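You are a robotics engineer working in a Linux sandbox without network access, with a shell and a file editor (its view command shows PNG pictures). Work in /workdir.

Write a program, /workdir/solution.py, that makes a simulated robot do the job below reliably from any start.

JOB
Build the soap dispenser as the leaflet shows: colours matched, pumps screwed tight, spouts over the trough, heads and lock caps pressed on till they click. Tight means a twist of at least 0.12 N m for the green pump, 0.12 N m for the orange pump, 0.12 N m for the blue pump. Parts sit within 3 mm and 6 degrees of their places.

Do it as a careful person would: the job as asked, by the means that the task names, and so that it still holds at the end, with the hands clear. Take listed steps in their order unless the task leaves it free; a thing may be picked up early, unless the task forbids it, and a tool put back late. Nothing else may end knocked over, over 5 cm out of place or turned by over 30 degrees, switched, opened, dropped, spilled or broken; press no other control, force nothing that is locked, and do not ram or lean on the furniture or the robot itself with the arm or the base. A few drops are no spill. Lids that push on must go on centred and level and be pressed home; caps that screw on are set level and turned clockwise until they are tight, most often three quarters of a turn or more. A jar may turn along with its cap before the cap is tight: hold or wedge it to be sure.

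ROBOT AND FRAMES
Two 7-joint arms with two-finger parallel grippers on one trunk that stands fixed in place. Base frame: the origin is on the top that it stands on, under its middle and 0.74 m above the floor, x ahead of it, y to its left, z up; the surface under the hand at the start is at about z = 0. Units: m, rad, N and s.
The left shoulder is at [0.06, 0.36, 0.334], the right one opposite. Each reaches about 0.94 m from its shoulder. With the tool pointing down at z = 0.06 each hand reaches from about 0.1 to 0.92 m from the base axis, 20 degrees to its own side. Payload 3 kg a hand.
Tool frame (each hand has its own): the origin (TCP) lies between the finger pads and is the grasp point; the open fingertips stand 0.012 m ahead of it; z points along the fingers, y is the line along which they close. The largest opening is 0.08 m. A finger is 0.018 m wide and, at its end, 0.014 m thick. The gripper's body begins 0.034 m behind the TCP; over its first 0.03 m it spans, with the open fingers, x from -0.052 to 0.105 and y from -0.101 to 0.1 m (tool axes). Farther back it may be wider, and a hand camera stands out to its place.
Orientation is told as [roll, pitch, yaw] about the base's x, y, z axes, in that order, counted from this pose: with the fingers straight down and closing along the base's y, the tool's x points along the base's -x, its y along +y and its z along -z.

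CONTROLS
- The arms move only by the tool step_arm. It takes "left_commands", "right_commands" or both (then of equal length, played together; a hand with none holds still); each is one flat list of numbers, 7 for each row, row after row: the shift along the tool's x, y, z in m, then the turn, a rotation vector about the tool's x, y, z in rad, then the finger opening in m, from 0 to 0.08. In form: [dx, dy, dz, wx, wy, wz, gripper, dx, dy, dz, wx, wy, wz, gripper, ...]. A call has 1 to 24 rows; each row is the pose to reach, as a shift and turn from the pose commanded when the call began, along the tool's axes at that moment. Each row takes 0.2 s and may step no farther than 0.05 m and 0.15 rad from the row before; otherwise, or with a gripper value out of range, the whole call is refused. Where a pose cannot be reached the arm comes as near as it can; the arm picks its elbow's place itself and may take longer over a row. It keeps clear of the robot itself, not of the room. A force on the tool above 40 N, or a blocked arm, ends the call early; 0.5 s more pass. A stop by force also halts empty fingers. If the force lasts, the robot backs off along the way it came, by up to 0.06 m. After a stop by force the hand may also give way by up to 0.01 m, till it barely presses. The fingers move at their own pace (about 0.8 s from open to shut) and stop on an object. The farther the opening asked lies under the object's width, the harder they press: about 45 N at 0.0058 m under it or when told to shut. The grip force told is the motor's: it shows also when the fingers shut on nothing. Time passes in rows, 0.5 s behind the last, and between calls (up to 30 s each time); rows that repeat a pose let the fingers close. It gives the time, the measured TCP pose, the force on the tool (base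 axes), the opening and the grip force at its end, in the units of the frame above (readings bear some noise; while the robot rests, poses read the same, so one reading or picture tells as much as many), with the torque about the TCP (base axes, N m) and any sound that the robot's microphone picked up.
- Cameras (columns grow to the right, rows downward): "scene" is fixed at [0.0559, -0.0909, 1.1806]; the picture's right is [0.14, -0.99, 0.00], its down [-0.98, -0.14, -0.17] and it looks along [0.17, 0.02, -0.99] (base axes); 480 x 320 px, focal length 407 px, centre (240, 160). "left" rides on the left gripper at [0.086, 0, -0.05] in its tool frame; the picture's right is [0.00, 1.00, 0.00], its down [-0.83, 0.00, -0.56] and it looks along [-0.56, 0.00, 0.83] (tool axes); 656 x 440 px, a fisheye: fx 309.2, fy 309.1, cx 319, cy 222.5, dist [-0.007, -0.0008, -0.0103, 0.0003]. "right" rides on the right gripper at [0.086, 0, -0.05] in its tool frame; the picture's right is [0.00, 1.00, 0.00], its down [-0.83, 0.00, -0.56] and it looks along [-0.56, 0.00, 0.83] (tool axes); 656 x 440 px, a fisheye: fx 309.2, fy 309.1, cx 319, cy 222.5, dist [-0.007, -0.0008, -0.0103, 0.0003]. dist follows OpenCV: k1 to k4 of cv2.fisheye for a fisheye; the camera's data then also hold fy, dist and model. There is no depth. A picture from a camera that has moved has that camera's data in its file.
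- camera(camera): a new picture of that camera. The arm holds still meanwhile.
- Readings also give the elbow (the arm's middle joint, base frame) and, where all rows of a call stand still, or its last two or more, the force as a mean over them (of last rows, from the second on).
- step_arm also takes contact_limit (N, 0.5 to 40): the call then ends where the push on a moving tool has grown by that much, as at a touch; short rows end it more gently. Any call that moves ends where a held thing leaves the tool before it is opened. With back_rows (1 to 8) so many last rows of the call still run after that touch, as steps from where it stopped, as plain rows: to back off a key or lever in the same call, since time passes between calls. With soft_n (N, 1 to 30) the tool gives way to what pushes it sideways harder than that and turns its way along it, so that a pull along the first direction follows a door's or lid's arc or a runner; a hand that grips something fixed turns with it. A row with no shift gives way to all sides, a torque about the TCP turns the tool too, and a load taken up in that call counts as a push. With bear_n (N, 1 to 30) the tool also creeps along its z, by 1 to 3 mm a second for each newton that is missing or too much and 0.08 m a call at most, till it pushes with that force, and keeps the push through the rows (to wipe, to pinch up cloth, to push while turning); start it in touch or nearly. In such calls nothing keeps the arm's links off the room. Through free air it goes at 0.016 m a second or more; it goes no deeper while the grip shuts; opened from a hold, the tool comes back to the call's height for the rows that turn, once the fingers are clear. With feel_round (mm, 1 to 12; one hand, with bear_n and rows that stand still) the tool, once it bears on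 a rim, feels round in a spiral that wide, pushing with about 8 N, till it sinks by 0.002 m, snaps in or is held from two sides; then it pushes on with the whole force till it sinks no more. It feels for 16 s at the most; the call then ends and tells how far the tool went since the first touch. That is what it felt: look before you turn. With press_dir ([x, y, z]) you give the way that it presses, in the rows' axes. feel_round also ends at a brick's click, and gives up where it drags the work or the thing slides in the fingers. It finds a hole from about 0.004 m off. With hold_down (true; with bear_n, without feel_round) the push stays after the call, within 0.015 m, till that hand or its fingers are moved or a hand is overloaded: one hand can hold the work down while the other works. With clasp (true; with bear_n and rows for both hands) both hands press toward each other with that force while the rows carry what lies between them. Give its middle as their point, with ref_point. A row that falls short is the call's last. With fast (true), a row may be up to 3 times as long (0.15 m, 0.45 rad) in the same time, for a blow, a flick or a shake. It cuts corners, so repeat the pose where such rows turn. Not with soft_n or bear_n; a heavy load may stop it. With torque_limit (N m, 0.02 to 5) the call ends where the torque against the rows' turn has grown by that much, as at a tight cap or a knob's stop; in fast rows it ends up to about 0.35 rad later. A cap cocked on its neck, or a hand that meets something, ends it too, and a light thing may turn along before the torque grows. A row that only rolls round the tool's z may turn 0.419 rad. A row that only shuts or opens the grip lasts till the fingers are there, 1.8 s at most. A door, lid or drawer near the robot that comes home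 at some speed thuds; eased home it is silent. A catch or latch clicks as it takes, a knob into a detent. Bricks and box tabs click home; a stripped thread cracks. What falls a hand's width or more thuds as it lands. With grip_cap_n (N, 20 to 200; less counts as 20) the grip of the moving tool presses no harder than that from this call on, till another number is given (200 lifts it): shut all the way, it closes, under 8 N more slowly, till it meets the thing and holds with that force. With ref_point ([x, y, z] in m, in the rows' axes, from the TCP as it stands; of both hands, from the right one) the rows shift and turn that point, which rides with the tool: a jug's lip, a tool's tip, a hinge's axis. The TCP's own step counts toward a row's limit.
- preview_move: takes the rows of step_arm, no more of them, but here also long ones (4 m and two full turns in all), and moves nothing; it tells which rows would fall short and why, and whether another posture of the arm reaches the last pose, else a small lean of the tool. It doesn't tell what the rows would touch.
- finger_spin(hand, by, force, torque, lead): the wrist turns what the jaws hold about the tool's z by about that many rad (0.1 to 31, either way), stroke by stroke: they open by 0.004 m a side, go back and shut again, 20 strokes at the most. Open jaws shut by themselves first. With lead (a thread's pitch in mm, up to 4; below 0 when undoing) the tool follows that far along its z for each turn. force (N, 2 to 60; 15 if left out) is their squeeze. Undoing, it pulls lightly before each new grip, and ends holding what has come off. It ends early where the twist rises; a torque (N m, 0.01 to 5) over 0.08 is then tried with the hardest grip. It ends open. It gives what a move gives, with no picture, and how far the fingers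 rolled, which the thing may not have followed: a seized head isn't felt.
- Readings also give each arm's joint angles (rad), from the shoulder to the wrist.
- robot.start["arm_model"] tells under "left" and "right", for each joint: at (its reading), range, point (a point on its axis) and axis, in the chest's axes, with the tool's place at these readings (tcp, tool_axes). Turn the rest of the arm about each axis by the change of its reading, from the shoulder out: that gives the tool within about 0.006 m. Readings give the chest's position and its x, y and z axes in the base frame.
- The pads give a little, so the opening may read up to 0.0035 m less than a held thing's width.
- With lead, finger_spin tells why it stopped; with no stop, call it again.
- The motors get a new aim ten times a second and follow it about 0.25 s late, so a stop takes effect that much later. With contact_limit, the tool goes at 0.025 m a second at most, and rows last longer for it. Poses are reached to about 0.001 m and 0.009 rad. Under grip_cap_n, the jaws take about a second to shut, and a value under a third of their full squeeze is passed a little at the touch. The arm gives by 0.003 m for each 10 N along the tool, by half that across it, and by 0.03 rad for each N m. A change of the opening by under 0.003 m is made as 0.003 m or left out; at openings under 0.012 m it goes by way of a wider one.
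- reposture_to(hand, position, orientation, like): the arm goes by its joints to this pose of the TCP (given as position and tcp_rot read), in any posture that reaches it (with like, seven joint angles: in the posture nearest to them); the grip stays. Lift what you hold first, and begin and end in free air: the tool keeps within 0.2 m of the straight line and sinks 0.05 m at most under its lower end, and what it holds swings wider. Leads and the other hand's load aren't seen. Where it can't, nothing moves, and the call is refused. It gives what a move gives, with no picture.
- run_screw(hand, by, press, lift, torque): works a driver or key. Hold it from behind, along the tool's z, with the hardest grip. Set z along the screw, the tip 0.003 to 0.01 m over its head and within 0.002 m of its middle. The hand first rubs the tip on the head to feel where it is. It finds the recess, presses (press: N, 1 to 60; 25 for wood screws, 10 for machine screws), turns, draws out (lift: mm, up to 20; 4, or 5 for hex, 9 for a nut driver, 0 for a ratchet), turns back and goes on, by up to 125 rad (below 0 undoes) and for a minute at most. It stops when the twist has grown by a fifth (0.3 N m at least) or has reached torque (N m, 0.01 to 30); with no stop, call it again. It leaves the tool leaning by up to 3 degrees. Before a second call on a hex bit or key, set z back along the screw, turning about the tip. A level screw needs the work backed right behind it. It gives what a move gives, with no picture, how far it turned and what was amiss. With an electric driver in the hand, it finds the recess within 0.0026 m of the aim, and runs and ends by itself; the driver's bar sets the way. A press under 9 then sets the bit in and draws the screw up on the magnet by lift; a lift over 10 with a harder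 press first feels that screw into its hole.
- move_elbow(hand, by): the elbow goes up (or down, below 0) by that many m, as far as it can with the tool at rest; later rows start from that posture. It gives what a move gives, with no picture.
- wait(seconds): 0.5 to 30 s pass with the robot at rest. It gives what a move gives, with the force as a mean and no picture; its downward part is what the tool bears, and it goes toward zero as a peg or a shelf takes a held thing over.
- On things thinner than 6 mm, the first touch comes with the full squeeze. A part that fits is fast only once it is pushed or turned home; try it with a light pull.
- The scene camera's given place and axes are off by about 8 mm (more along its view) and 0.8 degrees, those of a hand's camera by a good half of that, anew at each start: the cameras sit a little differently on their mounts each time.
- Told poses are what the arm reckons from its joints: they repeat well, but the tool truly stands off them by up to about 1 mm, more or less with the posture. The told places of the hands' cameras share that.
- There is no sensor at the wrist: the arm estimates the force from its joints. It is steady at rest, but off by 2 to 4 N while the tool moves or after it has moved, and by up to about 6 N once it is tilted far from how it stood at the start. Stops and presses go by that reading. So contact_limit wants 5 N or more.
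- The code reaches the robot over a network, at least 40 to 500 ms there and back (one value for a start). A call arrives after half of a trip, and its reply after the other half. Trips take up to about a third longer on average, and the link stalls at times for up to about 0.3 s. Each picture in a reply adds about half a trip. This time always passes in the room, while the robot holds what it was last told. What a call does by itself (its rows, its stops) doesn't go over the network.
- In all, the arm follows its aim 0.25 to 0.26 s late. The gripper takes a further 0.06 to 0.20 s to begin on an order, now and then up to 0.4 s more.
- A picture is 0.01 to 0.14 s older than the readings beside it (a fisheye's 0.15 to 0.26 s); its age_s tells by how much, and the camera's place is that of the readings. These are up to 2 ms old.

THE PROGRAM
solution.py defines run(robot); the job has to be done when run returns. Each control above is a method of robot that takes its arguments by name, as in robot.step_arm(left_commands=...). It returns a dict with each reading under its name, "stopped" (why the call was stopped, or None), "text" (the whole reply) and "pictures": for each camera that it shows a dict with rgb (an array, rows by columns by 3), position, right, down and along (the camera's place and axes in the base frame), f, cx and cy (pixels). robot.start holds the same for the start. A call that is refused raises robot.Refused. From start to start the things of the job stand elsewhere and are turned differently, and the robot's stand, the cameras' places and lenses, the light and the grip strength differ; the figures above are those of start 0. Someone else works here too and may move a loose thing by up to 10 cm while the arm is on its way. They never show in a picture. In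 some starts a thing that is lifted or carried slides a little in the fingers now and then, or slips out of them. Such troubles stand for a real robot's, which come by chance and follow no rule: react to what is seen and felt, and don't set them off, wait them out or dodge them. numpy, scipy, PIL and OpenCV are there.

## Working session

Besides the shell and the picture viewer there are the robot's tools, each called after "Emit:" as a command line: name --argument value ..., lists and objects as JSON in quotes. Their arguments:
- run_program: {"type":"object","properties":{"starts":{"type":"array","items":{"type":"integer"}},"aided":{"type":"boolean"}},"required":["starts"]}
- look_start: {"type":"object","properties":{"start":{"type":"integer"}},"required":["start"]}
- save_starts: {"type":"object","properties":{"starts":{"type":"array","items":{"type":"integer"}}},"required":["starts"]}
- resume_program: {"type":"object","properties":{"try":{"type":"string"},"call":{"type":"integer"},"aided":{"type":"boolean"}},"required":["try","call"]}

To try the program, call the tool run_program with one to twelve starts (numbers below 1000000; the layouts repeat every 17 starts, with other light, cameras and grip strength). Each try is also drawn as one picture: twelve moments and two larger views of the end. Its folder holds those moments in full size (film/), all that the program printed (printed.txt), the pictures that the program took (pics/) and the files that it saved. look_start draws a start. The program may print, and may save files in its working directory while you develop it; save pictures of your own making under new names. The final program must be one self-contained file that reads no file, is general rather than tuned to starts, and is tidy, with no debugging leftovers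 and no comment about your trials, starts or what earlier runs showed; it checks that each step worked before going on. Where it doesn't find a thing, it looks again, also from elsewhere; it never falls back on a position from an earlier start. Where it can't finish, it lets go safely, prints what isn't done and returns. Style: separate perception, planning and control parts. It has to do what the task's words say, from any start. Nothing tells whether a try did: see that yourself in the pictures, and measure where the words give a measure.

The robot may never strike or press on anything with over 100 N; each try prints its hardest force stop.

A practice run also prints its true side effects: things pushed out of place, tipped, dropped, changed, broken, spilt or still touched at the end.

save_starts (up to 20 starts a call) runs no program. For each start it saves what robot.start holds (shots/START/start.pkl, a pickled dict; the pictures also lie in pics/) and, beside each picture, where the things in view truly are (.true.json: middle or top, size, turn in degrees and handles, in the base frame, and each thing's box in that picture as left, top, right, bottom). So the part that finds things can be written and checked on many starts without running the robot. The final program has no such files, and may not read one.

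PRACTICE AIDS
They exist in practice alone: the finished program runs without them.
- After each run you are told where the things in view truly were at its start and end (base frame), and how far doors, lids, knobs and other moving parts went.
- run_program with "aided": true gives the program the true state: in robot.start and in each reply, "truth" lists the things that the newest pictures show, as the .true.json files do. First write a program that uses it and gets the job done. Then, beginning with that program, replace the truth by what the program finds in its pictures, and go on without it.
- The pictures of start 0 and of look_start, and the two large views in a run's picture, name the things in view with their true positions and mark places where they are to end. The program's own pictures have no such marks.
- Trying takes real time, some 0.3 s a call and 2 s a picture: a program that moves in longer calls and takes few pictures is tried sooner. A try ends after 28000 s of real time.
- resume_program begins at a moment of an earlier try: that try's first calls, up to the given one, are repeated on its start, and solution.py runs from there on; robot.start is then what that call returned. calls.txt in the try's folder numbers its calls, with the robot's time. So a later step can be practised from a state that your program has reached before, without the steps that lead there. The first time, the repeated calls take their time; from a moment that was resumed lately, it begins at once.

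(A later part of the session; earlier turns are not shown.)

```bash
cd /workdir && cat src/j_job.py
```

```text
# ======================================================================================
# The job: building the dispenser
# ======================================================================================

ATTEMPTS = 12
GOES_ON = {PUMP: BOTTLE, HEAD: PUMP}
LEAD = 0.0032 / (2 * math.pi)       # of a pump's thread, for each radian
THREAD = 11.0                       # a pump is not expected to be tight before it has turned that far
TIGHT = 0.4                         # well over the twist that is asked, since its reading is coarse


def corrected(tools, first):
    """The poses, moved together so that they begin at first."""
    return [first @ inverse(tools[0]) @ tool for tool in tools]


def far_apart(a, b):
    return distance(a, b) > 8 * MM or angle_between(a, b) > 0.15


def screwed(tool, turn):
    return tool @ planar(z=LEAD * turn, yaw=turn)


class Builder:
    """Carries out the steps of the leaflet and checks each of them."""

    def __init__(self, robot):
        self.robot, self.world = robot, World()
        self.crew = Crew(robot, self.world)
        self.scout = Scout(self.world, self.crew)

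    def build(self):
        self.scout.calibrate(self.scout.learn_room())
        self.scout.survey(recalibrate=True)
        for part in self.world.parts:
            for attempt in range(ATTEMPTS):
                try:
                    if attempt:
                        self.recover(afresh=attempt % 2 == 0)
                    self.install(part)
                    break
                except Trouble as trouble:
                    print(f"{part}: {trouble}")
            else:
                return

    def install(self, part):
        for _ in range(8):
            if not part.seated:
                self.carry(part)
        if not part.seated:
            raise Trouble("it does not get to its seat")
        if not part.done:
            self.screw(part) if part.kind is PUMP else self.tap_home(part)

    def recover(self, afresh):
        """Gets the hands clear and finds out what has changed. To begin afresh, a load is set down first."""
        for hand in self.crew:
            hand.retreat()
        hand = self.crew.loaded
        if hand:
            part, grip = hand.load.part, hand.load.grip
            if self.scout.seek_stand(hand) and not afresh:
                return
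            self.set_down()
            part.failed.add((hand.name, grip))
        self.scout.survey()

    def set_down(self):
        for _ in range(3):
            hand = self.crew.loaded
            if hand:
                self.put(placing(self.world, hand.name, hand.load, False))

    def carry(self, part):
        """One carry that brings the part nearer to its seat."""
        world, hand = self.world, self.crew.loaded
        if world.stand.pose is None or part.pose is None:
            raise Trouble("it is nowhere to be seen")
        if hand:
            self.put(placing(world, hand.name, hand.load, hand.load.part is part))
            return
        way = next_transfer(world, part)
        if not way:
            part.failed.clear()
            raise Trouble("no hand can get at it")
        try:
            if not self.take(way):
                return
        except Blocked:
            way.part.failed.add((way.hand, way.grip))
            if self.crew.hands[way.hand].stopped != OUT_OF_REACH:
                raise
        else:
            self.put(way)

    def take(self, way):
        """Picks the part up. Tells whether it did: one that is not quite where it was thought to be needs a new plan."""
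        world, part, believed = self.world, way.part, way.part.pose
        hand = self.crew.bring(way.hand, way.take.posture)
        views = [hand.look()]
        if part.on:
            sighted(world, part.on, views)
        if not sighted(world, part, views):
            raise Trouble(f"the {part} is not where it was")
        if far_apart(part.pose, believed):
            return False
        hand.open_to(way.grip.open)
        hand.way_out = [part.pose @ inverse(believed) @ tool for tool in way.take.tools]
        if not hand.creep(*hand.way_out[-1:1:-1]):
            raise Blocked("something is in the way")
        if not examine(world, part, views + [hand.look()]):
            raise Trouble(f"the {part} is not where it was")
        if far_apart(part.pose, believed):
            return False
        tools = hand.way_out = [part.pose @ inverse(believed) @ tool for tool in way.take.tools]
        to_table = fingers(way.grip.open).at(tools[0]).bounds()[0][:, 2].min() < 1.5 * MM
        free = hand.creep(tools[1]) and hand.creep(raised(tools[0], -2 * MM * to_table), gently=to_table)
        if not free and distance(hand.pose, tools[0]) > 2.5 * MM:
            raise Blocked("something is in the way")
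        if not hand.close_on(part, way.grip):
            hand.open_to(way.grip.open)
            raise Blocked("the fingers missed it")
        if not hand.retreat():
            hand.let_go()
            hand.way_out, part.askew = tools, True
            raise Blocked(f"the {part} does not come free")
        return True

    def aim(self, hand, way, closely):
        """Looks at the part in the fingers and at its seat. Gives the part's place and the tool's pose for it."""
        world, part, place, view = self.world, way.part, way.leave.place, hand.look()
        hand.load.held = fit_in_hand(world, part, hand.load.held, view).pose
        if way.seats:
            if not (confirm(world, world.stand, [view], 1, or_hide=True) if closely else
                    sighted(world, world.stand, [self.look_past_bar(hand) if part.kind is BAR else view])):
                raise Trouble("the stand is not where it was")
            place = world.goal(part, place)
            if closely and part.kind in GOES_ON:
                below = world.part(GOES_ON[part.kind], part.colour)
                confirm(world, below, [view], 0.7)
                place[:2, 3] = below.pose[:2, 3]
        return place, place @ inverse(hand.load.held)

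    def look_past_bar(self, hand):
        """The bar in the hand hides the stand, unless the hand steps aside."""
        space, here = Space(self.world, hand.name, self.world.things), hand.aim
        for side in (0.06, -0.06, 0):
            aside = shifted(here, side * self.world.stand.pose[:3, 1])
            if space.gap(hand.boxes, [aside])[0] > 0.01 and space.course([here, aside], hand.boxes, hand.posture[None]):
                break
        hand.move(aside)
        return hand.look()

    def put(self, way):
        """Brings the part in the hand to its place and lets go of it, unless that needs a new plan."""
        world, part, kind, leave = self.world, way.part, way.part.kind, way.leave
        if not leave:
            raise Trouble(f"there is no room to set the {part} down")
        hand = self.crew.bring(way.hand, leave.posture)
        place, tool = self.aim(hand, way, closely=False)
        if far_apart(raised(tool, leave.short), leave.tools[0]):
            return
        hand.way_out = corrected(leave.tools, raised(tool, leave.short))
        above = min(kind.entry, 0.021) + 0.004 if way.seats else leave.short + 0.008
        if not hand.creep(*hand.way_out[-1:0:-1], raised(tool, above)):
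            above = hand.pose[2, 3] - tool[2, 3] + 0.004
            if above > kind.entry + 0.016 or not hand.move(raised(tool, above)):
                raise Trouble("something is in the way")
        place, tool = self.aim(hand, way, closely=True)
        low, high = kind.shape.outline.bounds()
        hand.steer(raised(tool, above), apply(hand.load.held, [(low[0, 0], 0, 0), (high[0, 0], 0, 0)]))
        hand.creep(raised(hand.aim, (leave.short or -0.005) - above), gently=True)
        if way.seats:
            self.seat(hand, leave.short)
        hand.way_out = corrected(leave.tools, hand.aim)
        hand.let_go()
        part.pose, part.on = place, world.stand if way.seats else None
        part.failed.clear()
        self.check(hand, part)

    def seat(self, hand, short):
        """Feels the part into its seat if it has touched down on a rim, and presses it home if it clicks in."""
        part = hand.load.part

        def height():
            return part.pose[2, 3] - part.seat[2, 3] - part.kind.proud - short

        rim = min(part.kind.entry - part.kind.proud - short, part.kind.snag)
        for _ in range(3):
            before = height()
            if before < min(0.003, rim / 3) or hand.clicked:
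                break
            hand.bear(10, feel_round=4)
            if height() > before - 1.5 * MM:
                break
        if part.kind in (CAP, HEAD):
            for force in (15, 22, 30, 30):
                if not hand.clicked and height() < rim + 4 * MM:
                    hand.bear(force)
            part.fast = hand.clicked
        if not part.fast and height() > 0.6 * rim:
            raise Trouble("it does not go into its seat")
        if short and height() < -MM:
            hand.move(raised(hand.aim, -height()))

    def check(self, hand, part):
        """Leaves a part that was just let go, and makes sure that it has stayed where it was put."""
        hand.move(*hand.way_out[1:3])
        views = [hand.look()]
        hand.retreat()
        if part.seated and part.kind in (PLATE, TROUGH, BAR):
            views += self.scout.views_of(part.pose[:3, 3], (0.2, 0.26, 0.33), 2, [hand], unlike=views)
        if not (part.fast or fit_in_seat(self.world, part, views) if part.seated else sighted(self.world, part, views)):
            part.on, part.askew = None, True
            raise Trouble(f"the {part} did not stay as it was put")

    def work_on(self, part, height, opening, sweeps):
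        """Brings a hand over a seated part. Gives the hand, the tool's pose for its work, and its sweep."""
        world, believed = self.world, self.world.stand.pose
        plan = stance(world, part, height, opening, sweeps)
        if not plan:
            raise Trouble("no hand can get at it")
        hand = self.crew.bring(plan.hand, plan.posture)
        views = [hand.look()]
        if not sighted(world, world.stand, views) or far_apart(world.stand.pose, believed):
            raise Trouble("the stand is not where it was")
        found = fit_in_seat(world, part, views)
        if not found:
            part.on, part.askew = None, True
            raise Trouble("it is not on its seat")
        tool = world.stand.pose @ inverse(believed) @ plan.tools[0]
        tool[:2, 3] = found.pose[:2, 3]
        hand.open_to(opening)
        hand.way_out = corrected(plan.tools, tool)
        return hand, tool, plan.sweep

    def tap_home(self, part):
        """Presses a cap or a head home with the shut fingertips, harder than a push with a set force can."""
        top = part.kind.shape.outline.bounds()[1][0, 2]
        hand, tool, _ = self.work_on(part, top + FINGER_AHEAD, 0, [0])
        hand.clicked = False
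        hand.creep(raised(tool, -0.003))
        for depth in (0.007, 0.01, 0.013):
            if not hand.clicked:
                hand.move(raised(hand.pose, -depth), step=0.002)
        part.fast = hand.clicked or hand.pose[2, 3] < tool[2, 3] + part.kind.proud / 2
        hand.retreat()
        if not part.fast:
            raise Trouble("it does not click home")

    def screw(self, pump):
        """Turns the pump clockwise, stroke by stroke, till the twist is high and stays so."""
        opening = 0.042
        hand, tool, sweep = self.work_on(pump, 0.019, opening, [0.9, 0.6, 0.35])
        start, slack, tight = screwed(tool, -sweep), [], False
        hand.move(raised(start, 0.04))
        try:
            for count in range(math.ceil(THREAD / sweep) + 2):
                if not (hand.move(start) if count else hand.creep(start)):
                    raise Trouble("something is in the way")
                hand.open_to(0)
                if not hand.spans(pump.kind.grips[0].width):
                    raise Trouble("the fingers missed it")
                tight = self.stroke(hand, 2 * sweep, slack, TIGHT if pump.turned + 2 * sweep > THREAD else 2 * TIGHT)
                pump.turned += angle_between(start, hand.pose)
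                hand.open_to(opening)
                if tight:
                    break
        finally:
            hand.open_to(opening)
            hand.way_out = [raised(hand.aim, 0.06)]
        hand.retreat()
        if not tight:
            raise Trouble("it turns without getting tight")
        found = pump.turned < THREAD and fit_in_seat(self.world, pump, [hand.look()])
        if found and found.pose[2, 3] > pump.seat[2, 3] + pump.kind.proud / 2:
            raise Trouble("it binds before it is down")
        pump.fast = True

    @staticmethod
    def stroke(hand, turn, slack, limit):
        """Turns what the hand grips; where it resists, in small steps. Tells whether the twist passes the limit and stays up.

        The readings of the twist that were taken without a load are gathered in slack.
        """
        def twist_after(step):
            hand.play([screwed(hand.aim, step)] * 2)
            return hand.torque[2] - np.mean(slack)

        start, twists = hand.aim, []
        slack.append(hand.torque[2])
        if hand.move(screwed(start, turn), torque_limit=0.2):
            slack.append(hand.torque[2])
        while len(twists) < 7 and angle_between(start, hand.aim) < turn - 0.05:
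            twists.append(twist_after(0.07))
            if max(sum(twists[-count:]) / math.sqrt(count) for count in (1, 2, 3)) > limit:
                if twists[-1] > 1.5 * TIGHT or twist_after(0.03) + twist_after(0.03) > 1.3 * TIGHT:
                    return True
        return False

    def finish(self):
        """Leaves nothing in the hands, takes them out of the way and tells what is not done."""
        for step in (self.set_down, self.crew.park):
            try:
                step()
            except (Trouble, self.robot.Refused) as trouble:
                print(trouble)
        missing = [str(part) for part in self.world.parts if not part.done]
        print("not done: " + ", ".join(missing) if missing else "the dispenser is built")


def run(robot):
    builder = Builder(robot)
    try:
        builder.build()
    except (Trouble, robot.Refused) as trouble:
        print(trouble)
    builder.finish()
```

```bash
cd /workdir && cat src/f_find.py
```

```text
# ======================================================================================
# Perception: finding things on the table
# ======================================================================================

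LIKELY = 0.38   # support from which a thing counts as being where it was thought to be


def table_tint(views):
    """The commonest tint that the views show on the table in front of the robot."""
    points = np.stack(np.meshgrid(np.arange(0.1, 0.6, 0.004), np.arange(-0.45, 0.45, 0.004), [0.0]), -1).reshape(-1, 3)
    tints = np.vstack([view.raw_tint.at(pixels)[view.clear.at(pixels) > 0.99]
                       for view in views for pixels in [view.project(points)]])
    tint = np.median(tints, 0)
    for radius in (0.1, 0.06, 0.04, 0.03, 0.03):
        tint = tints[np.linalg.norm(tints - tint, axis=1) < radius].mean(0)
    return tint


def top_heights(kind, place, cells):
    """Height of a thing's top over each of the table's points; minus infinity beside the thing."""
    eye, local = np.r_[place[:2, 3], 50], inverse(place)
    rays = unit(np.c_[cells.reshape(-1, 2), np.zeros(cells.size // 2)] - eye)
    depths = kind.shape.cast(apply(local, eye), rays @ local[:3, :3].T)[0]
    return (eye[2] + depths * rays[:, 2]).reshape(cells.shape[:-1])


class Survey:
    """What several views show of a part of the table, laid on level planes and seen from above."""

    CELL = 2.5 * MM
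    LAYER = 3 * MM

    def __init__(self, views, low=(-0.15, -0.95), high=(0.85, 1.05)):
        self.views = views
        self.classes = [view.classes() for view in views]
        self.cells = np.stack(np.meshgrid(*(np.arange(a, b, self.CELL) for a, b in zip(low, high)), indexing="ij"), -1)
        self.layers = {}
        self.known = []
        self.seated = []

    def erase(self, boxes, tints):
        """Takes out of the views what is explained by boxes with these tints."""
        corners = boxes.grown(2 * MM).corners()
        for view, classes in zip(self.views, self.classes):
            mask = np.zeros(classes.shape[:2], np.uint8)
            for box in corners:
                if view.within(view.project(box), -60).any():
                    seams = view.project(np.linspace(box[:, None], box, 3).reshape(-1, 3))
                    cv2.fillConvexPoly(mask, cv2.convexHull(seams.round().astype(np.int32)), 1)
            mask = cv2.dilate(mask, np.ones((3, 3))) > 0
            erased = classes[mask] * np.isin(CLASSES, tints)
            classes[mask] -= erased
            classes[mask, -1] += erased.sum(1, dtype=np.uint8)
        self.layers.clear()

    def window(self, point, reach):
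        """The part of the survey that lies round a point."""
        window = copy.copy(self)
        steps = np.arange(-reach, reach, self.CELL)
        window.cells, window.layers = point[:2] + np.stack(np.meshgrid(steps, steps, indexing="ij"), -1), {}
        return window

    def know(self, things):
        for thing in things:
            self.erase(thing.hull, [thing.tint, "grey", "glare"] + ["wood"] * (thing.tint == "orange"))
            self.known.append(thing)

    def layer(self, height):
        """For each tint, the share of the views that show it at each point of the plane. Near views count more."""
        height = round(height / self.LAYER) * self.LAYER
        if height not in self.layers:
            points = np.dstack([self.cells, np.full(self.cells.shape[:2], height)]).astype(np.float32)
            shown = 0
            for view, classes in zip(self.views, self.classes):
                rays = apply(inverse(view.pose).astype(np.float32), points)
                pixels, weight = view.pixels(rays).astype(np.float32), np.sum(rays ** 2, -1, keepdims=True) ** -1.5
                shown += weight / 255 * cv2.remap(classes, pixels, None, cv2.INTER_LINEAR)
            self.layers[height] = dict(zip(CLASSES, np.moveaxis(shown / (shown[..., :-1].sum(-1, keepdims=True) + 0.3), -1, 0)))
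        return self.layers[height]

    def table(self):
        """Where the table ends: its least and its greatest x and y."""
        shown = self.layer(0)["table"] > 0.6
        xs, ys = self.cells[:, 0, 0], self.cells[0, :, 1]
        ends = []
        for places, shares, low in ((xs, shown[:, abs(ys) < 0.5].mean(1), 0), (ys, shown[(xs > 0.1) & (xs < 0.7)].mean(0), -0.4)):
            bare = places[shares < 0.08]
            ends.append((bare[bare < low].max(initial=places[0]), bare[bare > 0.45].min(initial=places[-1])))
        return np.transpose(ends)

    def matches(self, thing, rest, count=2, yaws=None):
        """The poses at which the footprint of the thing, resting so, best matches its tint; each with its score."""
        kind = thing.kind
        low, high = kind.shape.outline.at(rest).bounds()
        reach = math.hypot(*np.maximum(-low[0], high[0])[:2])
        half = math.ceil(reach / self.CELL) + 6
        steps = self.CELL * np.arange(-3 * half, 3 * half + 1) / 3
        tops = top_heights(kind, rest, np.stack(np.meshgrid(steps, steps, indexing="ij"), -1))
        level = apply(rest, (0, 0, kind.level * MM))[2]
        inside = (tops > -MM) & (tops < level + 65 * MM)
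        away = ndimage.distance_transform_edt(~inside) * self.CELL / 3
        around = (away > 2 * MM) & (away < 11 * MM) & np.isinf(tops)
        template = cv2.blur(9 * (inside / inside.sum() - around / around.sum()), (3, 3))

        layer = self.layer(level)
        evidence = np.maximum(layer[thing.tint] + 0.7 * layer["glare"] - layer["table"], 0)
        if yaws is None:
            period = 2 * math.pi / (1 if tilt_of(rest) else kind.turns)
            yaws = [0] if kind.turns == ROUND else np.arange(0, period, max(3 * MM / reach, 0.03))
        best, best_yaw = np.full(evidence.shape, -1.0, np.float32), np.zeros(evidence.shape)
        for yaw in yaws:
            turn = cv2.getRotationMatrix2D((3 * half, 3 * half), math.degrees(yaw), 1)
            scores = cv2.filter2D(evidence, -1, cv2.warpAffine(template, turn, template.shape)[::3, ::3],
                                  borderType=cv2.BORDER_CONSTANT)
            best_yaw[scores > best] = yaw
            best = np.maximum(best, scores)
        peaks = np.argwhere((best == ndimage.maximum_filter(best, 9)) & (best > 0.08))
        peaks = sorted(map(tuple, peaks), key=lambda peak: -best[peak])[:count]
        return [(float(best[peak]), planar(*self.cells[peak], 0, best_yaw[peak]) @ rest) for peak in peaks]

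    def shows(self, thing, place):
        """The share of the thing's tint along its middle line, were it at the place."""
        low, high = thing.kind.shape.outline.bounds()
        points = apply(place, np.linspace((0.8 * low[0, 0], 0, 0), (0.8 * high[0, 0], 0, 0), 12))
        layer = self.layer(place[2, 3] + thing.kind.level * MM)[thing.tint]
        return ndimage.map_coordinates(layer, ((points[:, :2] - self.cells[0, 0]) / self.CELL).T, order=1).mean()

    def nearest(self, place, count=4):
        """The views that show a place best."""
        point = apply(place, [(0, 0, 0.01)])
        views = [view for view in self.views if view.within(view.project(point))[0] and not view.hidden(point, self.known)[0]]
        return sorted(views, key=lambda view: distance(view.pose, place))[:count] or self.views[:1]

    def fit(self, thing, place, shift=3):
        return fit_resting(thing, place, self.nearest(place), shift, self.known, self.seated if thing.kind is STAND else ())

    def find(self, thing):
        """The likeliest fit of the thing anywhere in the survey, or None."""
        matches = [match for rest in thing.kind.rests for match in self.matches(thing, rest, 5)]
        belief, best = 0.0, None
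        for score, place in sorted(matches, key=lambda match: -match[0]):
            for twin in thing.kind.twins if 0.5 * math.sqrt(score) > belief else ():
                found = self.fit(thing, upright(place) @ planar(yaw=twin) @ inverse(upright(place)) @ place)
                if math.sqrt(score) * found.weight ** 2 > belief:
                    belief, best = math.sqrt(score) * found.weight ** 2, found
        return best

    def tumbled(self, thing):
        """The pose, turned any way, with the most of the thing's tint in it and the least beside it. Bred from random poses."""
        layers = [self.layer(height) for height in np.arange(0, CLUTTER + 0.03, self.LAYER)]
        volume = np.dstack([(layer[thing.tint] - layer["table"]) / (1 + layer["known"]) for layer in layers])
        origin, voxel = np.r_[self.cells[0, 0], 0], np.array([self.CELL, self.CELL, self.LAYER])
        middle = thing.kind.shape.outline.poses[0]
        edges = apply(inverse(middle), RANDOM.permutation(thing.kind.shape.points)[:70])
        outward = np.sign(edges) * (np.abs(edges) > thing.kind.shape.outline.halves - 3 * MM)
        body = np.vstack([edges - 1.5 * MM * outward, edges + 6 * MM * outward])
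        weights = np.r_[np.ones(len(edges)), -0.6 * outward.any(1)] / len(edges)
        odds = np.maximum(volume, 0.001).ravel().astype(float) ** 4
        centres = origin + voxel * np.transpose(np.unravel_index(RANDOM.choice(len(odds), 12000, p=odds / odds.sum()), volume.shape))
        turns = (Rotation.from_rotvec(RANDOM.uniform(-math.pi, math.pi, (12000, 1)) * (0, 0, 1))
                 * Rotation.from_rotvec(RANDOM.normal(size=(12000, 3)) * RANDOM.uniform(0, 1, (12000, 1)) * (1.6, 0.6, 0)))
        for step in MM * np.array([8, 6, 5, 4, 3, 2, 1.5, 1, 0.7, 0]):
            points = centres[:, None] + body @ turns.as_matrix().swapaxes(1, 2)
            fill = ndimage.map_coordinates(volume, ((points - origin) / voxel).T, order=1, mode="nearest").T @ weights
            lowest = points[:, :len(edges), 2].min(1)
            parents = np.repeat(np.argsort(np.maximum(-50 * lowest, np.minimum(5 * lowest, 0.1)) - fill)[:150], 30)
            steps = step * RANDOM.normal(size=(len(parents), 6)) * RANDOM.uniform(0, 1, (len(parents), 1))
            centres = centres[parents] + steps[:, :3]
            turns = turns[parents] * Rotation.from_rotvec(steps[:, 3:] / levers(thing))
        return pose(centres[0], turns[0].as_rotvec()) @ inverse(middle)


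def upright(place):
    return planar(*place[:3, 3], yaw_of(place))


def levers(thing):
    """How far the thing reaches out from each of its three axes."""
    halves = thing.kind.shape.outline.halves[0]
    return np.maximum(np.roll(halves, 1), np.roll(halves, 2))


def turned_over(thing, place, turn):
    """The pose turned about the thing's middle."""
    middle = thing.kind.shape.outline.poses[0]
    return place @ middle @ pose(turn=turn) @ inverse(middle)


def lettering(place, views, scenery):
    """How much whiter a plate at the place is where its lettering belongs than where it would be upside down."""
    total = 0.0
    for view in views:
        face = math.copysign(2 * MM, apply(inverse(place), view.pose[:3, 3])[1])
        rows = [apply(place, np.linspace((-0.016, face, z), (0.016, face, z), 24)) for z in (0.0107, 0.0217)]
        tints = [view.raw_tint.at(view.project(row)) - view.camera.table_tint - TINTS["grey"] for row in rows]
        shown = ~view.hidden(rows[0], scenery) & ~view.hidden(rows[1], scenery)
        total += np.sum((np.linalg.norm(tints[0], axis=1) - np.linalg.norm(tints[1], axis=1))[shown])
    return total


def right_way_up(thing, place, views, scenery):
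    """The pose itself, or for a fallen plate its twin if the lettering says so."""
    if thing.kind is PLATE and tilt_of(place) > 0.2 and lettering(place, views, scenery) < 0:
        return turned_over(thing, place, (0, math.pi, 0))
    return place


def fit_resting(thing, place, views, shift, scenery, riders=()):
    """Fit of a thing that may be off by that many millimetres. Its height and tilt are known, unless it lies askew."""
    turns = np.degrees(shift * MM / levers(thing)) + 0.2
    if thing.askew:
        return fit(thing, place, views, spread(shift, shift, shift, *turns), scenery, place @ thing.kind.shape.outline.poses[0])
    yaw = 0 if thing.kind.turns == ROUND else turns.min()
    found = fit(thing, place, views, spread(shift, shift, 0.5, 0, 0, yaw), scenery, upright(place), riders)
    return replace(found, pose=raised(found.pose, place[2, 3] - found.pose[2, 3]))


def survey_of(world, views):
    """A survey of the table without the robot and the leaflet."""
    survey = Survey(views, world.table[0] + 0.025, world.table[1] - 0.025)
    survey.erase(ROBOT_FEET, ["grey", "glare"])
    survey.seated = world.seated
    if world.leaflet.pose is not None:
        survey.erase(world.leaflet.hull.grown(np.array([15, 8, 3]) * MM), CLASSES[1:])
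        survey.known.append(world.leaflet)
    return survey


def fit_leaflet(world, place, views):
    for shift in (10, 4):
        place = fit(world.leaflet, place, views, spread(shift, shift, 0.5, 0.3, 0.2, shift / 6), [], upright(place)).pose
    return place


def find_leaflet(world, views):
    """The leaflet leans at the back of the table and faces the robot."""
    matches = survey_of(world, views).matches(world.leaflet, LEAFLET.rests[0], 1, np.radians(np.arange(-160, -20, 2)))
    return fit_leaflet(world, matches[0][1], views) if matches else None


def find_fallen(world, survey, part):
    """Where a part lies that has fallen: anywhere in one of its usual ways, or askew near the place where it fell."""
    tumbled = survey.window(part.pose[:3, 3], 0.12 + levers(part).max()).tumbled(part)
    plain = survey.find(replace(part, askew=False))
    guesses = [turned_over(part, tumbled, (quarter * math.pi / 2, 0, 0)) for quarter in range(4)]
    guesses += [part.pose, world.goal(part)] + ([plain.pose] if plain else [])
    found = max((survey.fit(part, guess, shift) for guess in guesses for shift in (2, 5)), key=lambda fitted: fitted.weight)
    for shift in (4, 3, 2, 1):
        found = max(found, survey.fit(part, found.pose, shift), key=lambda fitted: fitted.weight)
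    if part.kind in (BAR, PLATE) and found.pose[2, 2] < -0.3:
        found.pose = turned_over(part, found.pose, (math.pi, 0, 0))
    on_its_head = part.kind in (BOTTLE, CAP) and found.pose[2, 2] < -0.3
    if plain and plain.weight > found.weight - (0.2 if on_its_head else 0.07):
        found, part.askew = plain, False
    return found


def stays(world, survey, thing):
    """The fit of a thing at its last known place, or for a plate in a slot of the holder; None if it has no such place."""
    if thing.kind is PLATE and world.holder.pose is not None and not thing.askew:
        slot = max((world.holder.pose @ slot for slot in HOLDER_SLOTS), key=lambda slot: survey.shows(thing, slot))
        if survey.shows(thing, slot) > 0.3:
            return Fit(slot, 1.0, 0)
    if thing.pose is None:
        return None
    riders = world.seated if thing is world.stand else []
    return fit_resting(thing, thing.pose, survey.nearest(thing.pose), 3, world.besides(thing, *riders), riders)


def find_again(world, survey, thing):
    """Where a thing is now: at its last known place, unless the views leave doubt and another place fits much better."""
    if thing.askew:
        return find_fallen(world, survey, thing)
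    if thing.kind is HOLDER and thing.pose is None:
        def plates_in(strip):
            return sum(survey.shows(plate, strip @ slot) for plate in world.of_kind(PLATE) for slot in HOLDER_SLOTS)

        strips = [place for _, place in survey.matches(thing, np.eye(4))]
        return survey.fit(thing, max(strips, key=plates_in)) if strips else None
    here = stays(world, survey, thing)
    if here and here.support > thing.kind.sure + 0.1:
        return here
    elsewhere = survey.find(thing)
    return elsewhere if elsewhere and (not here or elsewhere.support > here.support + 0.08) else here


def sits(world, part, place):
    """Whether a part at the place is in its seat, if not yet pressed or screwed home."""
    goal = raised(world.goal(part, place), part.kind.proud / 2)
    corners = part.kind.shape.outline.corners()[0]
    off = apply(place, corners) - apply(goal, corners)
    return math.hypot(*off.mean(0)[:2]) < 3 * MM and np.abs(off[:, 2]).max() < part.kind.proud / 2 + 2.8 * MM


def carrier_of(world, part):
    """The fixture on which a part rests, if any."""
    if world.stand.pose is not None and sits(world, part, part.pose):
        return world.stand
    carrier = {PLATE: world.holder, PUMP: world.rack, HEAD: world.board, BAR: world.cradle}.get(part.kind)
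    if carrier and carrier.pose is not None and part.pose[2, 3] > 4 * MM:
        return carrier if carrier.kind.shape.outline.at(carrier.pose).gaps_to_points(part.pose[None, :3, 3]).min() < 5 * MM else None
    return None


def locate(world, views):
    """Finds all that is not seated: first what has stayed in place, then the rest, big things first.

    Returns the things about which the views leave doubt.
    """
    if world.leaflet.pose is not None:
        world.leaflet.pose = fit_leaflet(world, world.leaflet.pose, views)
    survey, doubtful = survey_of(world, views), []

    def accept(thing, found):
        world.move(thing, right_way_up(thing, found.pose, survey.nearest(found.pose), survey.known))
        survey.know([thing] + survey.seated * (thing is world.stand))

    things = [thing for kind in (STAND, BAR, BOTTLE, PUMP, TROUGH, RACK, HOLDER, BOARD, PLATE, HEAD, CAP)
              for thing in world.of_kind(kind) if not thing.seated and not thing.in_hand]
    for thing in things:
        found = None if thing.pose is None or thing.askew else stays(world, survey, thing)
        if found and found.support > thing.kind.sure + 0.1:
            accept(thing, found)
    for thing in sorted((thing for thing in things if thing not in survey.known), key=lambda thing: thing.askew):
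        found = find_again(world, survey, thing)
        if found is None or found.support < thing.kind.sure:
            doubtful.append(thing)
        if found:
            accept(thing, found)
    bar = world.part(BAR)
    if bar.loose and not bar.askew and bar.pose[2, 3] > 6 * MM:
        world.cradle.pose = planar(*bar.pose[:2, 3], 0, yaw_of(bar.pose))
    for part in world.parts:
        if part.loose:
            part.on = None if part in doubtful else carrier_of(world, part)
            if part.seated:
                part.pose, part.askew = world.goal(part, part.pose), False
    return doubtful


def relocate_stand(world, views):
    """Finds the stand near its last known place. Tells whether the views leave no doubt."""
    survey = survey_of(world, views).window(world.stand.pose[:3, 3], 0.28)
    survey.know(world.besides(world.stand, world.leaflet, *world.seated))
    found = find_again(world, survey, world.stand)
    if found.support > STAND.sure + 0.1:
        world.move(world.stand, found.pose)
    return found.support > STAND.sure + 0.1


# ======================================================================================
# Perception: close looks while at work
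# ======================================================================================

def confirm(world, thing, views, shift, or_hide=False):
    """Corrects the pose of a thing that may be off by some millimetres. Tells whether the views show it there."""
    riders = world.seated if thing is world.stand else []
    found = fit_resting(thing, thing.pose, views, shift, world.besides(thing, *riders), riders)
    there = found.support > min(LIKELY, thing.kind.sure - 0.05) and distance(found.pose, thing.pose) < 10 * MM
    if there:
        world.move(thing, found.pose)
    return there or or_hide and found.count < 60


def sighted(world, thing, views):
    """Like confirm, for a thing that was last seen from afar."""
    return confirm(world, thing, views, 3) and confirm(world, thing, views, 1)


def fit_head(head, views, scenery):
    """A head rests level or nods on its spout. Gives its pose and whether it nods."""
    def fitted(rest, askew):
        place = planar(*head.pose[:2, 3], 0, yaw_of(head.pose)) @ rest
        for some, shift in ((views[:1], 3), (views[:1], 1), (views, 1)):
            found = fit_resting(replace(head, askew=askew), place, some, shift, scenery)
            place = found.pose
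        return found

    level = max((fitted(rest, False) for rest in HEAD.rests if rest is not NODDING), key=lambda found: found.support)
    nodding = fitted(NODDING, True)
    return (nodding.pose, True) if nodding.support > level.support + 0.1 else (level.pose, False)


def examine(world, part, views):
    """Settles how a part lies that is about to be taken. Tells whether it is still there in the last of the views."""
    scenery = world.besides(part)
    if fit_resting(part, part.pose, views[-1:], 1, scenery).support < LIKELY / 2:
        return False
    if part.kind is HEAD and tilt_of(part.pose) < 0.6:
        part.pose, part.askew = fit_head(part, views, scenery)
    part.pose = right_way_up(part, part.pose, views, scenery)
    return confirm(world, part, views, 1)


def fit_in_hand(world, part, held, view):
    """The part's pose in the tool's frame: about where it was, unless the view clearly shows that it has slid."""
    pivot = upright(view.tool @ planar(yaw=math.pi / 2)) @ planar(yaw=math.pi / 2)
    place, give, blur = view.tool @ held, spread(*part.kind.give), spread(0.5, 0.4, 0.4, 0.4, 0.6, 0.6)
    steady, slid = (fit(part, place, [view], play, world.things, pivot) for play in (blur, np.maximum(blur, give)))
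    scan = EdgeScan(part, steady.pose, view, world.things, 2)
    moves = np.sum(scan.pull * (apply(slid.pose @ inverse(steady.pose), scan.points) - scan.points), 1)
    found = slid if slid.support > steady.support + 0.11 and np.sum(np.abs(moves) > 3) > 2 else steady
    move = inverse(pivot) @ found.pose @ inverse(place) @ pivot
    move = pose(*np.split(np.r_[move[:3, 3], turn_of(move)] * (give > 0), 2))
    return replace(found, pose=inverse(view.tool) @ pivot @ move @ inverse(pivot) @ place)


def fit_in_seat(world, part, views):
    """The fit of a part that should be in its seat, or None if the views do not show it there."""
    tilts = np.degrees(1.5 * MM / levers(part))
    found = fit(part, raised(part.pose, part.kind.proud / 2), views, spread(0.7, 0.7, 2.5, *tilts[:2], 0.3), world.besides(part))
    return found if found.support > min(LIKELY, part.kind.sure - 0.05) and sits(world, part, found.pose) else None
```

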